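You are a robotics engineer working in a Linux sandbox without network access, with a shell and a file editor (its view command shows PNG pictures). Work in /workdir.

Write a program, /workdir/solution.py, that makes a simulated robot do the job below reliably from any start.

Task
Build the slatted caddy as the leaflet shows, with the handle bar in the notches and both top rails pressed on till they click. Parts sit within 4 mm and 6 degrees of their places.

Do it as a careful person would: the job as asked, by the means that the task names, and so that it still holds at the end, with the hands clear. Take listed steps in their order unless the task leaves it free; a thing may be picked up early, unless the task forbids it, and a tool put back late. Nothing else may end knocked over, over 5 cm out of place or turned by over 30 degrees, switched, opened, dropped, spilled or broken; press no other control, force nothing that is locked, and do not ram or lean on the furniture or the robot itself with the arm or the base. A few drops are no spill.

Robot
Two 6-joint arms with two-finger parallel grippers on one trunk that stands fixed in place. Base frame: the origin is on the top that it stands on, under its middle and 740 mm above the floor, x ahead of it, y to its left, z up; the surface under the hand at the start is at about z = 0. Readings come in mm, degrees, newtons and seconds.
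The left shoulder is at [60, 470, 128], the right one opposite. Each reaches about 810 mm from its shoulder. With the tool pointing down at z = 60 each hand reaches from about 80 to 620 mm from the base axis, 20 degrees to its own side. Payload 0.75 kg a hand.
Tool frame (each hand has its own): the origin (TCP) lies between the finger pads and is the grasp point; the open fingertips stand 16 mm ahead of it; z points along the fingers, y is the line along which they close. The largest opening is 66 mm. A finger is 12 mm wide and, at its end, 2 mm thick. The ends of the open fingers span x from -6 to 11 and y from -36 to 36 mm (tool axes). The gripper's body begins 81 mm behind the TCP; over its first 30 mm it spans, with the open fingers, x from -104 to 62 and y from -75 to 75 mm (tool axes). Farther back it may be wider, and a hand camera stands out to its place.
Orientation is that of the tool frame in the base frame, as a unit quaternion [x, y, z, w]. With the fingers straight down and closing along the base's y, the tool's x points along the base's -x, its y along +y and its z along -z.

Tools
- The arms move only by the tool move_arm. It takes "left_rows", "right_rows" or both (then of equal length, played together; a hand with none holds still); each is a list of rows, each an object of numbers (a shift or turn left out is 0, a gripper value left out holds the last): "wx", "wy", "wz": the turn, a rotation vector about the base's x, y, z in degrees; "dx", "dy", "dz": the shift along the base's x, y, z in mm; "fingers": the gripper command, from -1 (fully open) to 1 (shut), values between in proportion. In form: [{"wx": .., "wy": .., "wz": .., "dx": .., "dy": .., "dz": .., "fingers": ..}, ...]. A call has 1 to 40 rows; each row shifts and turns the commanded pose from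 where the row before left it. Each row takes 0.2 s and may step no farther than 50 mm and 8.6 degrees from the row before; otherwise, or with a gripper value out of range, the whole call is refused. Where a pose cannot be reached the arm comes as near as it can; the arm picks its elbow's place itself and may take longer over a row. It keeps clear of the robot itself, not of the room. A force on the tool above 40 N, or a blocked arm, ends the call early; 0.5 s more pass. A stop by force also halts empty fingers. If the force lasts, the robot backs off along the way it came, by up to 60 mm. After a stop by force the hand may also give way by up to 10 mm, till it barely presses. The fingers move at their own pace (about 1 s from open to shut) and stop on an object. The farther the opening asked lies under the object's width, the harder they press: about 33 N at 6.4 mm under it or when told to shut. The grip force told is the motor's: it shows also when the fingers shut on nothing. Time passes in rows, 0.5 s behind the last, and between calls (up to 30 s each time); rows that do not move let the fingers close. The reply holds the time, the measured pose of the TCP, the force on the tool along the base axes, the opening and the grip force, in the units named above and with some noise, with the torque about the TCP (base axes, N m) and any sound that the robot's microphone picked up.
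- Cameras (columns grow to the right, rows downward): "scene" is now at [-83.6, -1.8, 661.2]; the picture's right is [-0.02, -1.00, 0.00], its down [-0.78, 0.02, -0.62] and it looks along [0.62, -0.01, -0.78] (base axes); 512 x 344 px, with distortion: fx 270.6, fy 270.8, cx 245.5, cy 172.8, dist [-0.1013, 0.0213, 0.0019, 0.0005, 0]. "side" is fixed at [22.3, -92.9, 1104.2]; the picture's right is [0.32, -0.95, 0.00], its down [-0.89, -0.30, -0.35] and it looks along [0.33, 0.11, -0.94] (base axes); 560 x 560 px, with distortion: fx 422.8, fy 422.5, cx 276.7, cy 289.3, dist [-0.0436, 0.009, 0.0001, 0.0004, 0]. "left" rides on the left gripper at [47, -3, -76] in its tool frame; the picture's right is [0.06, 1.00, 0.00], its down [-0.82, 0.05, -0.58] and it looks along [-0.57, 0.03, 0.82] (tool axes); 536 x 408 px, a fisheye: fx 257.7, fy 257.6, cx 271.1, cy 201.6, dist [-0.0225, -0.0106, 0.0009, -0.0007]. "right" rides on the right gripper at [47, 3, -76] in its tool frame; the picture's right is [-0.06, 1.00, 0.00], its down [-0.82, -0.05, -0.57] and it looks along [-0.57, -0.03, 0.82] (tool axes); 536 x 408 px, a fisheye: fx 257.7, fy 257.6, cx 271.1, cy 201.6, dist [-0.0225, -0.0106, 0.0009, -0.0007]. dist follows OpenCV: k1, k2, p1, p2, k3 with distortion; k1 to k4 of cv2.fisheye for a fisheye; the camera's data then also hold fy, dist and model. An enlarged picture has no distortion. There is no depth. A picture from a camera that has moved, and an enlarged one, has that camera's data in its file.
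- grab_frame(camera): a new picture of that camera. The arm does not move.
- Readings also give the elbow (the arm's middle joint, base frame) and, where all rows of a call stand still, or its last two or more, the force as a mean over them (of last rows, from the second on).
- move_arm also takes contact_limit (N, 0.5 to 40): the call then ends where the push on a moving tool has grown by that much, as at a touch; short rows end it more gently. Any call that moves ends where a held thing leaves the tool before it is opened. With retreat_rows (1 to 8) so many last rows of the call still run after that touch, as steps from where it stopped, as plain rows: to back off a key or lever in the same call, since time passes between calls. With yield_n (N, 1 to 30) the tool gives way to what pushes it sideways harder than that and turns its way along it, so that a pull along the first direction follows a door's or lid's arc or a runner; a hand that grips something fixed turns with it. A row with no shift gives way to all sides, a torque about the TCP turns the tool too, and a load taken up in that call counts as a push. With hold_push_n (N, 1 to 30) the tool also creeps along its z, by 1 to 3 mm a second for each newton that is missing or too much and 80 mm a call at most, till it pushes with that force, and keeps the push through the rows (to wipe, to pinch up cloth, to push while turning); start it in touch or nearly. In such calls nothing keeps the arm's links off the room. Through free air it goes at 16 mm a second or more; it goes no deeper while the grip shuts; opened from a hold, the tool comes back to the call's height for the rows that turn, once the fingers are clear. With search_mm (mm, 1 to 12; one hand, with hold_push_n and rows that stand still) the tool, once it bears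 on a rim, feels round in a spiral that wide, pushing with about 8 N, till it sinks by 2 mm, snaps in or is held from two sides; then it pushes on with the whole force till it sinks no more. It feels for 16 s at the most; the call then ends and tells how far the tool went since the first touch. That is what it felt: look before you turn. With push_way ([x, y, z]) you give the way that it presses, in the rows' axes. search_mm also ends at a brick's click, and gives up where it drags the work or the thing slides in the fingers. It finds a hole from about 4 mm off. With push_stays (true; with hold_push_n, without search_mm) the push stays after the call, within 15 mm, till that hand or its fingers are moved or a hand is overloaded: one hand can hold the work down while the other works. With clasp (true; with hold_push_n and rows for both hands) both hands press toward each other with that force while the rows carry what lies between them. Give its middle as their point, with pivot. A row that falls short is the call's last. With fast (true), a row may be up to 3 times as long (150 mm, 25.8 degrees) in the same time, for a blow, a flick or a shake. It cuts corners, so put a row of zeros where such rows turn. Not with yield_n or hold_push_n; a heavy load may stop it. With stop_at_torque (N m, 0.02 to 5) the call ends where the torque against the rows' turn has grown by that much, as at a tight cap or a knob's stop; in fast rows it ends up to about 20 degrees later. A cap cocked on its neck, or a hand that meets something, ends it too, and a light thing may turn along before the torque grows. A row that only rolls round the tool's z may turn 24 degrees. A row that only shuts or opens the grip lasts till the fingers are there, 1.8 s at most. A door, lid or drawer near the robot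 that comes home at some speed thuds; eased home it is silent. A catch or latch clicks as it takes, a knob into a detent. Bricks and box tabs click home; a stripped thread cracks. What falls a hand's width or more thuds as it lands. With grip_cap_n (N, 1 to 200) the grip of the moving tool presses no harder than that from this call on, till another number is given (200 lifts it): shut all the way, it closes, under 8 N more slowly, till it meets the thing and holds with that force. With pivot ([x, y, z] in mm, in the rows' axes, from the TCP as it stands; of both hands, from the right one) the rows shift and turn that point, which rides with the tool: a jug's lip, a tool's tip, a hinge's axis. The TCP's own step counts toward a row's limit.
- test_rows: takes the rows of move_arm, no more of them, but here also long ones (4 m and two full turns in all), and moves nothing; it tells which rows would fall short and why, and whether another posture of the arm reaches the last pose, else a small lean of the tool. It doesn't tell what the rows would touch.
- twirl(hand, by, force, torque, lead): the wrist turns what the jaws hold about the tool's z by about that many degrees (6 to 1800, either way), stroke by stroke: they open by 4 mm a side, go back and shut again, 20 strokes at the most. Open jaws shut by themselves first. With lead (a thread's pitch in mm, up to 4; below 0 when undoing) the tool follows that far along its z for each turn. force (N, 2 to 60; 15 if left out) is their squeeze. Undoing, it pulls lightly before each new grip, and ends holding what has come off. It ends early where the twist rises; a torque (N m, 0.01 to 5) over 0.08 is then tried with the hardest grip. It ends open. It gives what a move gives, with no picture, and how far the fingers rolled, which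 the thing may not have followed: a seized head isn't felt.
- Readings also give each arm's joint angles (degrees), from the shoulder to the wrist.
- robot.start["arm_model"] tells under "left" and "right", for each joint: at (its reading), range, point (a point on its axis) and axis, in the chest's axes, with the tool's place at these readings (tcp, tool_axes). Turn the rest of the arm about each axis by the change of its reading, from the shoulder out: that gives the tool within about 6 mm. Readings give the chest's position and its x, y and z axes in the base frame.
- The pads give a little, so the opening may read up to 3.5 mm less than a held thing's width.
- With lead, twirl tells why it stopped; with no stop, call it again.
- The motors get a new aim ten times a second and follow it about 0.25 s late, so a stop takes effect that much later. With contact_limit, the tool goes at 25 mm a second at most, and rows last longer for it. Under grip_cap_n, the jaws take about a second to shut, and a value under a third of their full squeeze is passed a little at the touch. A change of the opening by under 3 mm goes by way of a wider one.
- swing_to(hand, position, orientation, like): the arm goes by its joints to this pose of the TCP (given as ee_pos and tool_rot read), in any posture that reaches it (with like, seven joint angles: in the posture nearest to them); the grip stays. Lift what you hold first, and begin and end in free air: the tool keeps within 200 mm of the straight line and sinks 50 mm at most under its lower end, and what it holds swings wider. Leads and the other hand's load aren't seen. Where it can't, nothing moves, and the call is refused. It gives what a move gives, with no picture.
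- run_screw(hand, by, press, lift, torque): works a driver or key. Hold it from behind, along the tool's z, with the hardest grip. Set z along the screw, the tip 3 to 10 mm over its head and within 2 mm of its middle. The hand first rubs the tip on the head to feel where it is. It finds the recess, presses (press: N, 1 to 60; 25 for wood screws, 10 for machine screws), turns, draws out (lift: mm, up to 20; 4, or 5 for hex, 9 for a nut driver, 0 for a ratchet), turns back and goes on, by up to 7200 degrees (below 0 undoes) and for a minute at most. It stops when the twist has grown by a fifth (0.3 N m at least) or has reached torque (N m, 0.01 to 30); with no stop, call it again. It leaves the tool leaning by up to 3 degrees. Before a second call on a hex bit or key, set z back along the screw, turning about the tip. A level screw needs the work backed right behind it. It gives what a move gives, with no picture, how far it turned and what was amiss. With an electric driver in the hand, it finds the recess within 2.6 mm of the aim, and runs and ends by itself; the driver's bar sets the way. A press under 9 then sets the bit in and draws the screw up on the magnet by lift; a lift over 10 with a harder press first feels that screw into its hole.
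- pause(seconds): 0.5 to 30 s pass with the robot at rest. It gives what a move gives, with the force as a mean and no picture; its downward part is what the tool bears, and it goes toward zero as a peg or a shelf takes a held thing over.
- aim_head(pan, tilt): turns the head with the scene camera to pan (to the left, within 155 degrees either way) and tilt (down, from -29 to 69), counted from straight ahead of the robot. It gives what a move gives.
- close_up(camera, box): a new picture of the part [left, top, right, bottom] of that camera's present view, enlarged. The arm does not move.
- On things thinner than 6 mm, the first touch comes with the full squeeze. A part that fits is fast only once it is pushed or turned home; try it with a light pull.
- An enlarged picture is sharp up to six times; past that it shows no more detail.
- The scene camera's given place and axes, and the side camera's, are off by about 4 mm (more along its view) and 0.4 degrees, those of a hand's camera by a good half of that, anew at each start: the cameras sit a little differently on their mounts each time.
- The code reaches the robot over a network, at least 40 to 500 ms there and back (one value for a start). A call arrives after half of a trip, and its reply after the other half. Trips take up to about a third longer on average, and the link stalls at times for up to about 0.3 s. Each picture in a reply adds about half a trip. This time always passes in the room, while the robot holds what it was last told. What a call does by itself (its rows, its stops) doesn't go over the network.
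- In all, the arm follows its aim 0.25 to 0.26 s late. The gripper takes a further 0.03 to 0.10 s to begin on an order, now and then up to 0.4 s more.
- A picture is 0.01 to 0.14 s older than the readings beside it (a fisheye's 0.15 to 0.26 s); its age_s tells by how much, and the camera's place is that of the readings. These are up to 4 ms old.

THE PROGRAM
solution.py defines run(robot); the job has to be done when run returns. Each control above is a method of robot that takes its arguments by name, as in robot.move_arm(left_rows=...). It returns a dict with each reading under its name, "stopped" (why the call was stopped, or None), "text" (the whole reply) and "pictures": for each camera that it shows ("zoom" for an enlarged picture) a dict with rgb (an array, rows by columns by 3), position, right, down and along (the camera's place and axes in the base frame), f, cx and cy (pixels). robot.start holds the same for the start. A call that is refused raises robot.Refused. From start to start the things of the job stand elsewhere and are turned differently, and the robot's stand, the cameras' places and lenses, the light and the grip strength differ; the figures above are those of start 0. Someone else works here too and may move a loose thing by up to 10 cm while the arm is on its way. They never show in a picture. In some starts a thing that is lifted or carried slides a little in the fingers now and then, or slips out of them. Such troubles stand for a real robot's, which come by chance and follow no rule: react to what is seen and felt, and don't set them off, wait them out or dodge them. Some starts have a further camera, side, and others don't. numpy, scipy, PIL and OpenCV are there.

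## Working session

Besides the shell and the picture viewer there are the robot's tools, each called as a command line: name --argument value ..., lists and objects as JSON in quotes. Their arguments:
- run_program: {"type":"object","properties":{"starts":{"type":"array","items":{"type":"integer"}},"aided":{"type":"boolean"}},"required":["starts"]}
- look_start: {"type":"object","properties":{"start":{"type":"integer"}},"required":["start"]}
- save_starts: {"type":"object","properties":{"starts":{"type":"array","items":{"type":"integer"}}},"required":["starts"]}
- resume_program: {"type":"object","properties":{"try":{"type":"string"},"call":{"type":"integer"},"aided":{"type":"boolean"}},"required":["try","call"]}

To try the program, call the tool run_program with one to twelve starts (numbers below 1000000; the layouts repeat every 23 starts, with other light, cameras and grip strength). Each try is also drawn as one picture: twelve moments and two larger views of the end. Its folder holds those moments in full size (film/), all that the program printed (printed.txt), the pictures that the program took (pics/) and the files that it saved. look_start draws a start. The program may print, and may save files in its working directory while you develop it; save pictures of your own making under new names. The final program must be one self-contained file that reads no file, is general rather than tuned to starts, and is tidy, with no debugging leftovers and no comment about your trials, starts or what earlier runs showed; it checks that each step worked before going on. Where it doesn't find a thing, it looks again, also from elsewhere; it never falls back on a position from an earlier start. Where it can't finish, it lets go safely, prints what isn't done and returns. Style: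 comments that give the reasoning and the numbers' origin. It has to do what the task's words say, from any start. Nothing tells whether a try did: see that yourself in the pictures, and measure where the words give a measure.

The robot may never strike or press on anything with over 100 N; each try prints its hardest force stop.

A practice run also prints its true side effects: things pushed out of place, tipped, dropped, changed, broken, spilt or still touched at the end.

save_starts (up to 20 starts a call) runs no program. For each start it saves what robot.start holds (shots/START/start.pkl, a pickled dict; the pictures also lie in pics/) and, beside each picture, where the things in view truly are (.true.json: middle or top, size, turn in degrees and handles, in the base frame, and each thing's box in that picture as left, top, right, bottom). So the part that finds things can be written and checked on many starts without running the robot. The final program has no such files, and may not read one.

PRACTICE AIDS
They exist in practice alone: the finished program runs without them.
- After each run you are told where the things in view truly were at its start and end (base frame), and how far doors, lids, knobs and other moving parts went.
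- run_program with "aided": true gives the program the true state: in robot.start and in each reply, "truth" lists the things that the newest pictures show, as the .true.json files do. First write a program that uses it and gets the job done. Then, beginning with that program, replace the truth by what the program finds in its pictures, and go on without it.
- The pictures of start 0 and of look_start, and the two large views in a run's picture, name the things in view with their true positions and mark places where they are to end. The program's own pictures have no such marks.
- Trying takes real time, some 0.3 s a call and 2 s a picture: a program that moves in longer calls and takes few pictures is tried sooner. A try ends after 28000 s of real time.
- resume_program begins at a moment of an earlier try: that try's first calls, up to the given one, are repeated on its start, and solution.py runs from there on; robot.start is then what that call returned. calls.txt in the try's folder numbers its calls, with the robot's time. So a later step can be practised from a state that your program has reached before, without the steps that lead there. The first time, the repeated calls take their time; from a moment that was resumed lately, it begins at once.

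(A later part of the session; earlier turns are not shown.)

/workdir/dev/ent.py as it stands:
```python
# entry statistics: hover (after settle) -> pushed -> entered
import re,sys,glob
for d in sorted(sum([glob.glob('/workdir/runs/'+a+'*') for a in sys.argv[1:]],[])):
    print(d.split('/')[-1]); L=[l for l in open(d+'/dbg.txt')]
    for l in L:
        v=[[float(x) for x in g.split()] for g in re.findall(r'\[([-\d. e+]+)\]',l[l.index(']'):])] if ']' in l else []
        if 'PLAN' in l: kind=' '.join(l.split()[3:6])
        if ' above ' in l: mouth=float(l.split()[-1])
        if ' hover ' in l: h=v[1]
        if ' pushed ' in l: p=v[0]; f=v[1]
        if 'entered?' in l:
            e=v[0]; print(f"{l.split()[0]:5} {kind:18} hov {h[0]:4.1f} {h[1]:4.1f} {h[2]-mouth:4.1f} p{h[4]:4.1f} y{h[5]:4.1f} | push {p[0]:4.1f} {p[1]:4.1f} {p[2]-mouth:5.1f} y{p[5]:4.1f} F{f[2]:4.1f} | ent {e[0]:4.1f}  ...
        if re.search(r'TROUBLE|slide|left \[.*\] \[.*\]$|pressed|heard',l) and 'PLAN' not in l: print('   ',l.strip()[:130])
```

run_program --starts '[24,34,41,51,60,67]'

```text
start 24: the program ran to its end; ended at 691 s after 377 calls; force stops 0; side effects: none; picture: runs/018_start24/film.png
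truly, at the start (base frame, mm): caddy base middle [200.0, -48.0, 59.0], turned 175.0 degrees; long side slat middle [123.0, 211.0, 31.0], turned -76.0 degrees; plain end slat middle [389.0, -263.0, 31.0], turned -108.0 degrees; long side slat middle [174.0, 223.0, 31.0], turned -76.0 degrees; plain end slat middle [340.0, -246.0, 31.0], turned -108.0 degrees; long side slat middle [224.0, 235.0, 31.0], turned -76.0 degrees; notched end slat middle [290.0, -230.0, 31.0], turned -108.0 degrees; long side slat middle [275.0, 248.0, 31.0], turned -76.0 degrees; notched end slat middle [241.0, -213.0, 31.0], turned -108.0 degrees; handle bar middle [381.0, 357.0, 9.0], turned 87.0 degrees; top rail middle [467.0, -442.0, 8.0], turned 1.0 degrees; top rail middle [201.0, -356.0, 8.0], turned -82.0 degrees; slat holder middle [199.0, 229.0, 10.0], turned -76.0 degrees; slat holder middle [315.0, -238.0, 10.0], turned -108.0 degrees; leaflet middle [593.0, -109.0, 133.0], turned -95.0 degrees
truly, at the end (base frame, mm): caddy base middle [223.0, -10.0, 59.0], turned 144.0 degrees; long side slat middle [260.0, 39.0, 39.0], turned -36.0 degrees; plain end slat middle [142.0, 49.0, 39.0], turned 54.0 degrees; long side slat middle [187.0, -62.0, 39.0], turned -36.0 degrees; plain end slat middle [304.0, -68.0, 39.0], turned -126.0 degrees; long side slat middle [260.0, 39.0, 84.0], turned 144.0 degrees; notched end slat middle [141.0, 48.0, 84.0], turned -126.0 degrees; long side slat middle [187.0, -61.0, 84.0], turned 144.0 degrees; notched end slat middle [303.0, -70.0, 84.0], turned -126.0 degrees; handle bar middle [223.0, -11.0, 97.0], turned 144.0 degrees; top rail middle [139.0, 50.0, 114.0], turned 144.0 degrees; top rail middle [306.0, -71.0, 114.0], turned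 144.0 degrees; slat holder middle [315.0, -238.0, 10.0], turned -108.0 degrees; slat holder middle [199.0, 229.0, 10.0], turned -76.0 degrees
real 771s cpu 71s

start 34: the program ran to its end; ended at 335 s after 175 calls; force stops 0; side effects: none; picture: runs/018_start34/film.png
truly, at the start (base frame, mm): caddy base middle [358.0, -3.0, 59.0], turned 0.0 degrees; long side slat middle [109.0, 215.0, 31.0], turned -99.0 degrees; plain end slat middle [373.0, -157.0, 31.0], turned -91.0 degrees; long side slat middle [161.0, 207.0, 31.0], turned -99.0 degrees; plain end slat middle [321.0, -156.0, 31.0], turned -91.0 degrees; long side slat middle [212.0, 199.0, 31.0], turned -99.0 degrees; notched end slat middle [269.0, -155.0, 31.0], turned -91.0 degrees; long side slat middle [263.0, 191.0, 31.0], turned -99.0 degrees; notched end slat middle [217.0, -155.0, 31.0], turned -91.0 degrees; handle bar middle [360.0, 323.0, 9.0], turned 81.0 degrees; top rail middle [379.0, -297.0, 8.0], turned -97.0 degrees; top rail middle [371.0, -388.0, 8.0], turned -102.0 degrees; slat holder middle [295.0, -156.0, 10.0], turned -91.0 degrees; slat holder middle [186.0, 203.0, 10.0], turned -99.0 degrees; leaflet middle [624.0, 112.0, 133.0], turned -90.0 degrees
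truly, at the end (base frame, mm): caddy base middle [240.0, 11.0, 59.0], turned -8.0 degrees; long side slat middle [249.0, 72.0, 39.0], turned 172.0 degrees; plain end slat middle [436.0, -148.0, 6.0], turned -64.0 degrees; long side slat middle [231.0, -51.0, 39.0], turned 172.0 degrees; plain end slat middle [140.0, 27.0, 39.0], turned -98.0 degrees; long side slat middle [212.0, 199.0, 31.0], turned -99.0 degrees; notched end slat middle [269.0, -155.0, 31.0], turned -91.0 degrees; long side slat middle [263.0, 191.0, 31.0], turned -99.0 degrees; notched end slat middle [217.0, -155.0, 31.0], turned -91.0 degrees; handle bar middle [360.0, 323.0, 9.0], turned 81.0 degrees; top rail middle [379.0, -297.0, 8.0], turned -97.0 degrees; top rail middle [371.0, -388.0, 8.0], turned -102.0 degrees
Setback: the right arm was held up (stopped in row 27 (right hand): the held thing left the tool; the commanded pose is now the measured one).
Setback: the right arm was held up (None).
Setback: can't see the end slat.
Setback: can't see the end slat.
real 410s cpu 41s

start 41: the program ran to its end; ended at 470 s after 272 calls; force stops 0; side effects: none; picture: runs/018_start41/film.png
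truly, at the start (base frame, mm): caddy base middle [197.0, -47.0, 59.0], turned 6.0 degrees; long side slat middle [107.0, 253.0, 31.0], turned -122.0 degrees; plain end slat middle [366.0, -269.0, 31.0], turned -85.0 degrees; long side slat middle [151.0, 226.0, 31.0], turned -122.0 degrees; plain end slat middle [314.0, -273.0, 31.0], turned -85.0 degrees; long side slat middle [195.0, 198.0, 31.0], turned -122.0 degrees; notched end slat middle [263.0, -277.0, 31.0], turned -85.0 degrees; long side slat middle [240.0, 171.0, 31.0], turned -122.0 degrees; notched end slat middle [211.0, -282.0, 31.0], turned -85.0 degrees; handle bar middle [421.0, 234.0, 9.0], turned 18.0 degrees; top rail middle [325.0, -370.0, 8.0], turned -92.0 degrees; top rail middle [288.0, -522.0, 8.0], turned 65.0 degrees; leaflet middle [566.0, -57.0, 133.0], turned -85.0 degrees; slat holder middle [173.0, 212.0, 10.0], turned -122.0 degrees; slat holder middle [288.0, -275.0, 10.0], turned -85.0 degrees
truly, at the end (base frame, mm): caddy base middle [202.0, -35.0, 59.0], turned -39.0 degrees; long side slat middle [242.0, 12.0, 39.0], turned 141.0 degrees; plain end slat middle [125.0, 28.0, 39.0], turned 52.0 degrees; long side slat middle [164.0, -85.0, 39.0], turned 141.0 degrees; plain end slat middle [280.0, -98.0, 39.0], turned -129.0 degrees; long side slat middle [242.0, 12.0, 84.0], turned -39.0 degrees; notched end slat middle [263.0, -277.0, 31.0], turned -85.0 degrees; long side slat middle [262.0, 157.0, 17.0], turned -121.0 degrees; notched end slat middle [211.0, -282.0, 31.0], turned -85.0 degrees; handle bar middle [422.0, 233.0, 9.0], turned 18.0 degrees; top rail middle [325.0, -370.0, 8.0], turned -92.0 degrees; top rail middle [288.0, -522.0, 8.0], turned 65.0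 degrees; slat holder middle [289.0, -275.0, 10.0], turned -85.0 degrees
Setback: the long slat has slipped out of the fingers.
Setback: can't see the long slat.
Setback: can't see the long slat.
Setback: can't see the long slat.
real 563s cpu 57s

start 51: the program ran to its end; ended at 771 s after 384 calls; force stops 0; side effects: none; picture: runs/018_start51/film.png
truly, at the start (base frame, mm): caddy base middle [224.0, -31.0, 59.0], turned 157.0 degrees; long side slat middle [111.0, 248.0, 31.0], turned -95.0 degrees; plain end slat middle [368.0, -334.0, 31.0], turned -103.0 degrees; long side slat middle [162.0, 243.0, 31.0], turned -95.0 degrees; plain end slat middle [317.0, -322.0, 31.0], turned -103.0 degrees; long side slat middle [214.0, 239.0, 31.0], turned -95.0 degrees; notched end slat middle [266.0, -311.0, 31.0], turned -103.0 degrees; long side slat middle [266.0, 235.0, 31.0], turned -95.0 degrees; notched end slat middle [216.0, -300.0, 31.0], turned -103.0 degrees; handle bar middle [394.0, 238.0, 9.0], turned -115.0 degrees; top rail middle [466.0, -312.0, 8.0], turned -156.0 degrees; top rail middle [336.0, -508.0, 8.0], turned -161.0 degrees; slat holder middle [188.0, 241.0, 10.0], turned -95.0 degrees; slat holder middle [292.0, -317.0, 10.0], turned -103.0 degrees; leaflet middle [615.0, 26.0, 133.0], turned -90.0 degrees
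truly, at the end (base frame, mm): caddy base middle [223.0, 3.0, 59.0], turned 149.0 degrees; long side slat middle [255.0, 55.0, 39.0], turned 149.0 degrees; plain end slat middle [137.0, 55.0, 39.0], turned 60.0 degrees; long side slat middle [192.0, -51.0, 39.0], turned 149.0 degrees; plain end slat middle [310.0, -48.0, 39.0], turned -121.0 degrees; long side slat middle [254.0, 56.0, 84.0], turned 149.0 degrees; notched end slat middle [136.0, 55.0, 84.0], turned 59.0 degrees; long side slat middle [192.0, -51.0, 84.0], turned -31.0 degrees; notched end slat middle [308.0, -49.0, 84.0], turned 59.0 degrees; handle bar middle [221.0, 3.0, 97.0], turned -31.0 degrees; top rail middle [134.0, 55.0, 114.0], turned -30.0 degrees; top rail middle [311.0, -50.0, 114.0], turned -30.0 degrees; slat holder middle [291.0, -317.0, 10.0], turned -103.0 degrees; slat holder middle [188.0, 241.0, 10.0], turned -95.0 degrees
real 843s cpu 70s

start 60: the program ran to its end; ended at 797 s after 427 calls; force stops 0; side effects: none; picture: runs/018_start60/film.png
truly, at the start (base frame, mm): caddy base middle [235.0, -89.0, 59.0], turned 123.0 degrees; long side slat middle [151.0, 179.0, 31.0], turned -88.0 degrees; plain end slat middle [353.0, -320.0, 31.0], turned -91.0 degrees; long side slat middle [203.0, 180.0, 31.0], turned -88.0 degrees; plain end slat middle [301.0, -319.0, 31.0], turned -91.0 degrees; long side slat middle [255.0, 182.0, 31.0], turned -88.0 degrees; notched end slat middle [249.0, -318.0, 31.0], turned -91.0 degrees; long side slat middle [307.0, 183.0, 31.0], turned -88.0 degrees; notched end slat middle [197.0, -317.0, 31.0], turned -91.0 degrees; handle bar middle [370.0, 189.0, 9.0], turned 94.0 degrees; top rail middle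 [307.0, -428.0, 8.0], turned -83.0 degrees; top rail middle [333.0, -539.0, 8.0], turned 125.0 degrees; slat holder middle [229.0, 181.0, 10.0], turned -88.0 degrees; slat holder middle [275.0, -319.0, 10.0], turned -91.0 degrees; leaflet middle [585.0, -139.0, 133.0], turned -91.0 degrees
truly, at the end (base frame, mm): caddy base middle [201.0, -64.0, 59.0], turned 118.0 degrees; long side slat middle [256.0, -34.0, 39.0], turned -62.0 degrees; plain end slat middle [154.0, 24.0, 39.0], turned 29.0 degrees; long side slat middle [147.0, -95.0, 39.0], turned -62.0 degrees; plain end slat middle [249.0, -152.0, 39.0], turned -152.0 degrees; long side slat middle [256.0, -35.0, 84.0], turned -62.0 degrees; notched end slat middle [153.0, 24.0, 84.0], turned 28.0 degrees; long side slat middle [147.0, -95.0, 84.0], turned -62.0 degrees; notched end slat middle [248.0, -153.0, 84.0], turned -152.0 degrees; handle bar middle [200.0, -65.0, 97.0], turned 118.0 degrees; top rail middle [250.0, -155.0, 114.0], turned 119.0 degrees; top rail middle [152.0, 26.0, 114.0], turned -62.0 degrees; slat holder middle [275.0, -319.0, 10.0], turned -91.0 degrees
real 902s cpu 74s

start 67: the program ran to its end; ended at 754 s after 395 calls; force stops 0; side effects: none; picture: runs/018_start67/film.png
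truly, at the start (base frame, mm): caddy base middle [338.0, -10.0, 59.0], turned -91.0 degrees; long side slat middle [126.0, 257.0, 31.0], turned -99.0 degrees; plain end slat middle [303.0, -218.0, 31.0], turned -94.0 degrees; long side slat middle [177.0, 249.0, 31.0], turned -99.0 degrees; plain end slat middle [251.0, -214.0, 31.0], turned -94.0 degrees; long side slat middle [228.0, 240.0, 31.0], turned -99.0 degrees; notched end slat middle [199.0, -210.0, 31.0], turned -94.0 degrees; long side slat middle [280.0, 232.0, 31.0], turned -99.0 degrees; notched end slat middle [147.0, -206.0, 31.0], turned -94.0 degrees; handle bar middle [420.0, 317.0, 9.0], turned 141.0 degrees; top rail middle [210.0, -327.0, 8.0], turned 94.0 degrees; top rail middle [433.0, -415.0, 8.0], turned -162.0 degrees; slat holder middle [203.0, 244.0, 10.0], turned -99.0 degrees; leaflet middle [609.0, -50.0, 133.0], turned -93.0 degrees; slat holder middle [225.0, -212.0, 10.0], turned -94.0 degrees
truly, at the end (base frame, mm): caddy base middle [220.0, -10.0, 59.0], turned -23.0 degrees; long side slat middle [244.0, 46.0, 39.0], turned 157.0 degrees; plain end slat middle [128.0, 30.0, 39.0], turned 67.0 degrees; long side slat middle [194.0, -68.0, 39.0], turned 157.0 degrees; plain end slat middle [311.0, -50.0, 39.0], turned -113.0 degrees; long side slat middle [245.0, 46.0, 84.0], turned -23.0 degrees; notched end slat middle [128.0, 29.0, 84.0], turned -113.0 degrees; long side slat middle [196.0, -67.0, 84.0], turned -23.0 degrees; notched end slat middle [312.0, -51.0, 84.0], turned 67.0 degrees; handle bar middle [219.0, -11.0, 97.0], turned 157.0 degrees; top rail middle [314.0, -51.0, 114.0], turned -23.0 degrees; top rail middle [125.0, 30.0, 114.0], turned -23.0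 degrees; slat holder middle [203.0, 244.0, 10.0], turned -99.0 degrees; slat holder middle [226.0, -212.0, 10.0], turned -94.0 degrees
real 812s cpu 72s
```

```bash
cd /workdir; python dev/ent.py 018 | cut -c1-150 | awk '!/left \[/' | head -120; grep -v "  fit" runs/018_start34/dbg.txt | tail -22 | cut -c1-260;  grep -v "  fit" runs/018_start41/dbg.txt | tail -18 | cut -c1-260
```

```text
018_start24
[55   long slat left     hov -0.1 -0.3  3.8 p 0.1 y 0.3 | push -1.4  0.5  -8.0 y-0.2 F 1.8 | ent -1.1  0.4 -12.2 p 2.0 inhand z-1.0 p-1.6
[83   long slat left     hov -0.2  0.4  4.2 p 0.3 y-0.1 | push  0.0 -0.6 -10.1 y-0.3 F-0.8 | ent -1.9  0.4 -14.1 p 0.3 inhand z-0.7 p-0.5
[114  end slat right     hov -0.4 -0.5  4.6 p-0.2 y-0.0 | push -0.7 -0.1  -8.9 y 0.1 F 0.5 | ent -1.0 -0.2 -12.6 p-0.1 inhand z-0.1 p 0.6
[141  end slat right     hov -0.1 -0.1  5.1 p-0.1 y 0.2 | push -0.6 -0.4 -11.4 y 0.3 F 0.8 | ent -0.7 -0.1 -18.3 p 0.2 inhand z-0.4 p 0.4
[170  long slat left     hov -0.1 -0.2  4.9 p-0.1 y-0.0 | push -0.7 -0.4  -9.7 y-0.6 F 0.4 | ent  0.4 -0.6 -13.0 p-0.6 inhand z-0.2 p-0.3
[199  long slat left     hov -0.0  0.6  5.7 p-0.1 y 0.2 | push  0.4  0.1  -8.8 y-0.2 F-0.5 | ent  0.4 -0.6 -16.1 p-0.3 inhand z 0.2 p 0.1
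[228  notched slat right hov  0.2 -0.1  4.5 p-0.4 y-0.3 | push -1.1 -0.2  -7.1 y-0.0 F 0.6 | ent -0.8 -0.4 -12.1 p 0.7 inhand z-0.2 p 0.3
[258  notched slat right hov -0.9 -0.6  5.0 p 0.4 y-0.1 | push -2.1 -0.4  -5.4 y 0.0 F 3.2 | ent -0.2 -0.5  -9.0 p 6.1 inhand z-2.0 p-5.0
[270  notched slat right hov -0.5 -0.0  4.0 p 0.2 y-0.2 | push -1.5  0.4  -8.5 y-0.2 F-0.3 | ent -1.0  0.5 -12.1 p 1.7 inhand z-2.8 p-6.5
[300  handle bar left    hov -0.0  0.1  4.7 p 0.2 y 0.0 | push  0.1  0.9  -7.7 y-0.4 F 0.1 | ent -0.8  1.4 -11.3 p 0.6 inhand z 0.2 p 0.0
[329  top rail right     hov  0.0  0.2  3.9 p 0.1 y-0.1 | push  0.7  0.7 -10.2 y-0.1 F-0.1 | ent  0.5  0.4 -10.1 p-0.2 inhand z 8.5 p22.9
    [330 609s] TEXT move_arm ['heard: snap']
    [333 613s] pressed [-2.7  0.8  1.1  0.   1.4 -0.1] [-4.7 -7.6 15.4]
[362  top rail right     hov  0.5 -0.0  3.8 p-0.3 y-0.0 | push -0.3  0.3  -7.6 y 0.0 F-0.6 | ent -0.3  0.2  -7.8 p 0.0 inhand z-0.1 p 0.1
    [364 668s] TEXT move_arm ['heard: snap']
    [367 673s] pressed [-2.2  0.3  0.1 -0.5  1.2 -0. ] [-1.6 -5.8 16.2]
018_start34
[54   long slat left     hov  0.3  0.1  4.2 p 0.1 y 0.0 | push  0.0  0.8  -9.3 y-0.2 F-0.3 | ent  0.3  0.3 -13.6 p 0.5 inhand z-0.6 p-0.6
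[82   long slat left     hov -0.1  0.5  3.7 p 0.2 y-0.1 | push  1.4  1.4  -8.1 y-0.2 F 0.4 | ent  2.1 -0.6 -15.0 p-0.1 inhand z-0.7 p-0.7
[115  end slat right     hov -0.4 -0.2  6.2 p-0.0 y 0.3 | push -1.8 -0.2  -8.9 y 0.5 F 2.9 | ent  1.2  0.2 -15.1 p12.4 inhand z 0.1 p-11.9
[127  end slat right     hov  0.7  0.0  4.4 p-1.3 y-0.1 | push  1.8 -0.5  -5.1 y 0.2 F-0.4 | ent  0.1 -0.1 -11.8 p-1.4 inhand z-0.5 p-10.6
    [145 299s] TEXT move_arm ['heard: thud', 'stopped in row 27 (right hand): the held thing left the tool; the commanded pose is now 
    [145 299s] TROUBLE the right arm was held up (stopped in row 27 (right hand): the held thing left the tool; the commanded pose is 
    [147 306s] TROUBLE the right arm was held up (None)
    [161 320s] TROUBLE can't see the end slat
    [175 335s] TROUBLE can't see the end slat
018_start41
[55   long slat left     hov -0.2 -0.0  4.8 p 0.3 y-0.1 | push  0.2 -0.3  -7.9 y-0.1 F-0.4 | ent  1.6 -0.5 -11.9 p 0.1 inhand z 0.0 p-0.0
[109  long slat left     hov -0.9  0.9  2.3 p 0.4 y 0.2 | push -1.7  2.3  -5.5 y-0.2 F-1.0 | ent  1.6 -0.2 -10.7 p 0.4 inhand z-0.2 p-0.0
[143  end slat right     hov -0.6  0.1  5.6 p 1.0 y-0.2 | push -1.5 -0.4  -6.4 y 0.4 F 3.5 | ent  1.0 -0.6 -10.9 p 7.4 inhand z 4.6 p-1.5
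[152  end slat right     hov  0.2  0.4  6.0 p 0.0 y-0.2 | push -1.0  0.1  -8.6 y-0.1 F 0.1 | ent -0.1  0.6 -16.1 p 0.5 inhand z 4.6 p-2.4
[179  end slat right     hov  0.2 -0.2  4.0 p-0.1 y-0.2 | push -0.5 -0.4  -8.5 y 0.2 F 0.2 | ent -0.2  0.0 -15.2 p-0.0 inhand z-0.4 p 1.0
[213  long slat left     hov  0.0 -0.3  4.5 p 0.4 y 0.3 | push  0.5 -0.9  -8.6 y 0.0 F-0.2 | ent  0.3 -0.4 -14.4 p 0.5 inhand z 0.0 p 0.1
    [228 426s] TROUBLE the long slat has slipped out of the fingers
    [246 449s] TROUBLE can't see the long slat
    [259 460s] TROUBLE can't see the long slat
    [272 470s] TROUBLE can't see the long slat
018_start51
[54   long slat left     hov -0.5  0.4  3.6 p 0.7 y-0.2 | push  1.1 -1.0  -6.8 y-0.6 F 2.1 | ent  0.8 -0.7 -10.3 p-1.4 inhand z-0.5 p-1.1
[65   long slat left     hov -0.5  0.3  5.4 p-0.3 y 0.0 | push  0.4 -0.4  -8.9 y-0.1 F-0.4 | ent  1.5 -0.3 -13.6 p-0.1 inhand z-2.1 p-3.4
[95   long slat left     hov -0.9  0.2  4.8 p 0.4 y-0.4 | push  0.2 -0.7  -9.3 y-0.5 F 0.2 | ent  0.4 -0.2 -15.5 p-0.1 inhand z-0.5 p-0.4
[130  end slat right     hov  1.1 -0.5  3.7 p-0.4 y 0.1 | push -1.2  0.6  -7.5 y 0.4 F 0.3 | ent -0.2  0.1 -13.8 p 1.8 inhand z-0.1 p-1.6
[160  end slat right     hov  0.4 -0.1  2.7 p 0.1 y 0.2 | push  0.1 -0.3  -6.5 y 0.3 F 0.2 | ent  0.7  0.2 -12.9 p-1.1 inhand z-0.1 p 1.0
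[191  long slat left     hov  0.9 -0.6  4.6 p-0.6 y-0.1 | push -0.3 -0.5  -9.1 y-0.3 F 0.3 | ent  1.0 -0.6 -13.7 p-0.9 inhand z-0.3 p-0.2
[221  long slat left     hov -1.0  1.2  4.8 p 0.3 y-0.2 | push -1.1  0.9  -7.8 y-0.5 F-0.2 | ent -1.7  0.7 -11.8 p 1.3 inhand z-0.8 p-1.4
[250  notched slat right hov -0.3  0.3  5.9 p 0.2 y-0.1 | push -0.0 -0.4  -9.2 y 0.0 F 0.6 | ent  0.1 -0.4 -13.7 p-0.0 inhand z-0.1 p 0.4
[283  notched slat right hov -0.1 -0.6  3.6 p 0.4 y 0.2 | push  0.8 -0.3  -7.7 y 0.3 F 0.1 | ent  1.2 -0.4 -12.0 p-0.1 inhand z-0.3 p-0.0
[310  handle bar left    hov  0.1  0.2  6.4 p-0.1 y-0.1 | push  1.3  0.7 -10.7 y-0.7 F 0.2 | ent  1.1  0.3 -14.8 p-0.0 inhand z 0.7 p 0.2
[339  top rail right     hov  0.5  0.0  5.7 p 0.1 y 0.1 | push -0.0  0.2  -9.4 y-0.0 F 0.3 | ent  0.1  0.3  -9.6 p 0.0 inhand z 0.1 p 0.1
    [340 690s] TEXT move_arm ['heard: snap']
    [343 694s] pressed [-0.4  0.3  0.4 -0.   1.   0.1] [-2.3 -3.3 15.1]
[369  top rail right     hov -0.5  0.0  4.9 p 0.1 y 0.1 | push -0.5  0.0  -9.5 y 0.3 F 0.6 | ent -0.3  0.0  -9.8 p 0.2 inhand z-0.1 p-0.3
    [370 745s] TEXT move_arm ['heard: snap']
    [374 751s] pressed [-0.6 -0.   0.5 -0.5  1.4  0.3] [-0.5 -4.3 15.8]
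018_start60
[50   long slat left     hov -0.2 -0.1  6.0 p 0.4 y 0.1 | push  0.2 -0.1 -12.2 y-0.2 F-0.4 | ent  0.1 -0.2 -17.4 p-0.2 inhand z 0.0 p-0.0
[88   long slat left     hov  0.3 -0.4  3.9 p 0.2 y-0.2 | push -1.4 -0.2  -8.0 y-0.0 F-0.0 | ent  0.2 -0.1 -13.0 p 1.0 inhand z-0.0 p-0.5
[122  end slat right     hov -0.6  0.5  5.2 p 0.0 y-0.0 | push -1.0 -0.7  -8.1 y 0.3 F 0.1 | ent -1.3 -0.4 -13.2 p 0.9 inhand z 0.1 p-0.5
[148  end slat right     hov -0.3 -0.5  5.9 p-0.3 y-0.1 | push -1.3 -0.2  -9.0 y 0.6 F 0.6 | ent  0.2  0.1 -13.3 p-0.4 inhand z-0.2 p 0.4
[180  long slat left     hov  0.3  0.3  1.8 p-0.4 y 0.2 | push -1.0  0.6  -7.2 y-0.1 F-0.1 | ent -1.2  0.3 -10.7 p 0.4 inhand z-0.5 p-0.1
[201  long slat left     hov -0.1  0.5  6.1 p 0.1 y-0.2 | push -1.3 -0.0  -8.2 y-0.5 F-0.1 | ent -1.4 -0.2 -12.8 p 0.9 inhand z-0.6 p-0.5
[232  long slat left     hov  1.6 -0.2  4.2 p 0.0 y 0.2 | push  0.9  0.3  -7.8 y-0.4 F 0.2 | ent -0.3  0.4 -12.3 p 1.0 inhand z-0.4 p-0.3
[262  notched slat right hov  0.4  0.1  4.9 p 0.4 y-0.0 | push -0.3 -0.4  -7.9 y 0.3 F 0.2 | ent -0.9 -0.3 -13.0 p 0.7 inhand z-0.8 p 0.5
[304  notched slat right hov  0.7  0.3  2.1 p-0.1 y-0.2 | push  1.8 -0.2  -9.2 y-0.1 F 0.4 | ent  1.5 -0.4 -12.7 p-0.3 inhand z-0.4 p-0.7
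[334  handle bar left    hov -0.4  0.3  3.6 p 0.2 y-0.2 | push -0.3  1.6  -8.4 y-0.3 F 0.6 | ent  0.1  1.3 -12.7 p 0.2 inhand z-0.1 p 0.0
[371  top rail right     hov -0.1  0.7  4.5 p-0.2 y-0.0 | push -0.6 -0.8  -5.8 y 0.0 F 3.8 | ent -0.8 -0.6  -7.1 p 0.0 inhand z 0.2 p-0.2
    [373 695s] TEXT move_arm ['heard: snap']
    [374 697s] pressed [-0.6 -0.2  0.6 -0.4  0.8  0.3] [-2.9 -6.1 15.3]
[412  top rail right     hov -0.0 -0.4  5.9 p 0.2 y 0.0 | push -0.2  0.8  -9.6 y 0.1 F-0.6 | ent -0.5  0.7 -10.2 p 0.5 inhand z 0.4 p-0.6
    [414 775s] TEXT move_arm ['heard: snap']
    [417 779s] pressed [-0.1 -0.   0.2 -0.7  0.6  0.1] [-1.5 -5.1 16.8]
018_start67
[59   long slat left     hov -0.1 -0.3  4.3 p 0.5 y-0.1 | push  0.8 -0.3  -8.3 y-0.2 F 0.2 | ent  1.2 -0.4 -12.8 p-0.1 inhand z-0.4 p-0.2
[98   long slat left     hov -0.2 -0.2  5.3 p 0.2 y-0.2 | push -1.1 -0.3  -8.5 y-0.4 F-0.4 | ent -0.6 -0.6 -12.7 p-0.1 inhand z-0.7 p-0.8
[130  end slat right     hov -0.0 -0.3  3.7 p-0.2 y 0.1 | push  0.9 -0.1  -9.5 y 0.1 F 0.2 | ent  0.1  0.3 -14.7 p-0.3 inhand z 0.2 p 0.3
[160  end slat right     hov  0.2  0.3  4.3 p 0.3 y 0.1 | push -1.2 -0.1  -8.2 y 0.3 F 0.5 | ent  0.1  0.0 -11.5 p 0.1 inhand z-0.2 p 0.5
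[191  long slat left     hov -0.0 -0.6  6.3 p 0.1 y 0.1 | push  0.4 -0.3 -10.7 y-0.2 F-0.6 | ent  0.2 -0.1 -15.9 p-0.2 inhand z-0.3 p-0.3
[222  long slat left     hov  0.3 -0.8  2.4 p 0.1 y-0.2 | push  1.6 -0.3 -10.8 y-0.3 F-0.2 | ent  1.3 -0.1 -14.7 p 0.2 inhand z 0.1 p 0.2
[250  notched slat right hov  0.1 -0.6  4.6 p 0.1 y 0.2 | push  0.1 -0.7  -9.4 y 0.3 F 0.2 | ent -0.5 -0.5 -15.2 p 0.2 inhand z 4.0 p 8.3
[281  notched slat right hov  0.3  0.3  4.2 p 0.0 y-0.0 | push -0.4 -0.6  -7.0 y 0.2 F 4.1 | ent  1.5 -0.2 -12.2 p10.0 inhand z10.6 p-3.4
[289  notched slat right hov  0.4  0.1  6.7 p 0.9 y 0.1 | push -1.0  0.4 -11.1 y 0.1 F 0.9 | ent -1.1  0.5 -16.3 p 1.2 inhand z11.2 p-4.2
[318  handle bar left    hov -0.3 -0.2  6.1 p 0.2 y 0.2 | push  0.4 -1.0  -9.0 y-0.1 F 0.2 | ent -0.1 -0.0 -13.2 p 0.3 inhand z 0.7 p 0.4
[348  top rail right     hov -0.4  0.2  5.0 p 0.2 y 0.3 | push -0.4  0.2  -8.1 y 0.2 F 0.4 | ent -0.6  0.2  -8.7 p 0.3 inhand z 0.2 p 0.2
    [349 674s] TEXT move_arm ['heard: snap']
    [352 678s] pressed [-0.1  0.6  0.3 -0.   0.8  0.1] [-2.7 -4.5 15.9]
[381  top rail right     hov -0.4  0.3  6.2 p 0.5 y 0.0 | push -0.4  0.2 -11.1 y 0.1 F 1.7 | ent -0.6  0.2 -11.5 p 0.5 inhand z 3.0 p 0.6
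    [383 733s] TEXT move_arm ['heard: snap']
    [385 736s] pressed [-0.4  0.1  0.4 -0.2  0.8  0.1] [-1.2 -4.7 15.5]
[141 288s] grip miss [ 0.7 -0.2 -1.2 -0.2 -0.2 -0.3] [-0.5 -0.4  0.4]
[142 289s] opening 11.0 [-0.7  0.4  1.7]
[144 292s] in hand [-0.7  0.1 -1.5  0.1 -0.3 -0.2] 11.0
[145 299s] TEXT move_arm ['heard: thud', 'stopped in row 27 (right hand): the held thing left the tool; the commanded pose is now the measured one']
[145 299s] TROUBLE the right arm was held up (stopped in row 27 (right hand): the held thing left the tool; the commanded pose is now the measured one)
[145 299s] checkpoint
[147 306s] TROUBLE the right arm was held up (None)
[147 306s] checkpoint
[148 306s] SEATED long slat [-0.6 -0.5 -0.2 -0.1  0.1  0. ] 1.0
[148 306s] SEATED long slat [-0.6 -0.4 -0.3  0.4 -0.1  0. ] 0.946929873621555
[148 306s] SEATED end slat [-0.3 -0.3 -0.7  0.4  0.   0.2] 1.0
[161 320s] survey [('leaflet', [520.0, 108.0, -0.0], 0), ('base', [233.0, 11.0, 1.0], -8), ('long holder', [180.0, 203.0, -0.0], 81), ('end holder', [291.0, -156.0, -1.0], -90), ('top rail', [368.0, -388.0, 7.0], 168), ('top rail', [375.0, -297.0, 7.0], 173), 
[161 320s] checkpoint
[161 320s] TROUBLE can't see the end slat
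[161 320s] checkpoint
[162 320s] SEATED long slat [-0.6 -0.5 -0.3 -0.1  0.   0. ] 0.9999999999999998
[162 320s] SEATED long slat [-0.7 -0.4 -0.3  0.4 -0.1  0. ] 0.9391497340575828
[162 320s] SEATED end slat [-0.4 -0.3 -0.9  0.5  0.   0.2] 1.0
[175 335s] survey [('leaflet', [520.0, 108.0, -0.0], 0), ('base', [233.0, 11.0, 2.0], -8), ('long holder', [179.0, 203.0, -0.0], 81), ('end holder', [291.0, -156.0, -1.0], -90), ('top rail', [368.0, -388.0, 7.0], 168), ('top rail', [375.0, -297.0, 7.0], 174), 
[175 335s] checkpoint
[175 335s] TROUBLE can't see the end slat
[175 335s] checkpoint
[247 449s] SEATED long slat [-0.7  0.1 -0.6  0.1  0.1 -0.3] 0.9811294367306483
[247 449s] SEATED long slat [ 0.6 -0.7 -1.   0.1 -0.3  0.1] 0.9999999999999997
[247 449s] SEATED long slat [-0.6 -0.6  0.4  0.4 -0.2 -0.1] 1.0000000000000002
[247 449s] SEATED end slat [ 1.1  0.4 -0.2  1.1 -0.4  0.1] 0.983392033475099
[247 449s] SEATED end slat [ 0.2  0.  -1.8  0.1  0.2  0.2] 0.9989568290468092
[259 460s] survey [('leaflet', [480.0, -60.0, 0.0], 3), ('base', [201.0, -35.0, 1.0], -38), ('long holder', [170.0, 213.0, -0.0], 59), ('end holder', [289.0, -276.0, -1.0], -85), ('top rail', [290.0, -523.0, 8.0], 156), ('top rail', [326.0, -370.0, 8.0], -2), 
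[259 460s] checkpoint
[259 460s] TROUBLE can't see the long slat
[259 460s] checkpoint
[260 460s] SEATED long slat [-0.7  0.  -0.5  0.1  0.1 -0.3] 0.9805302072768407
[260 460s] SEATED long slat [ 0.7 -0.7 -1.   0.1 -0.3  0.1] 0.9999999999999999
[260 460s] SEATED long slat [-0.6 -0.6  0.4  0.4 -0.1 -0.2] 1.0
[260 460s] SEATED end slat [ 1.1  0.5 -0.1  1.3 -0.4  0.1] 0.9828547652063355
[260 460s] SEATED end slat [ 0.1 -0.  -1.8  0.1  0.2  0.2] 0.9943222185084074
[272 470s] survey [('leaflet', [480.0, -60.0, 0.0], 3), ('base', [200.0, -35.0, 1.0], -38), ('long holder', [170.0, 213.0, -0.0], 58), ('end holder', [289.0, -276.0, -1.0], -85), ('top rail', [290.0, -523.0, 8.0], 156), ('top rail', [326.0, -370.0, 8.0], -2), 
[272 470s] checkpoint
[272 470s] TROUBLE can't see the long slat
[272 470s] checkpoint
```

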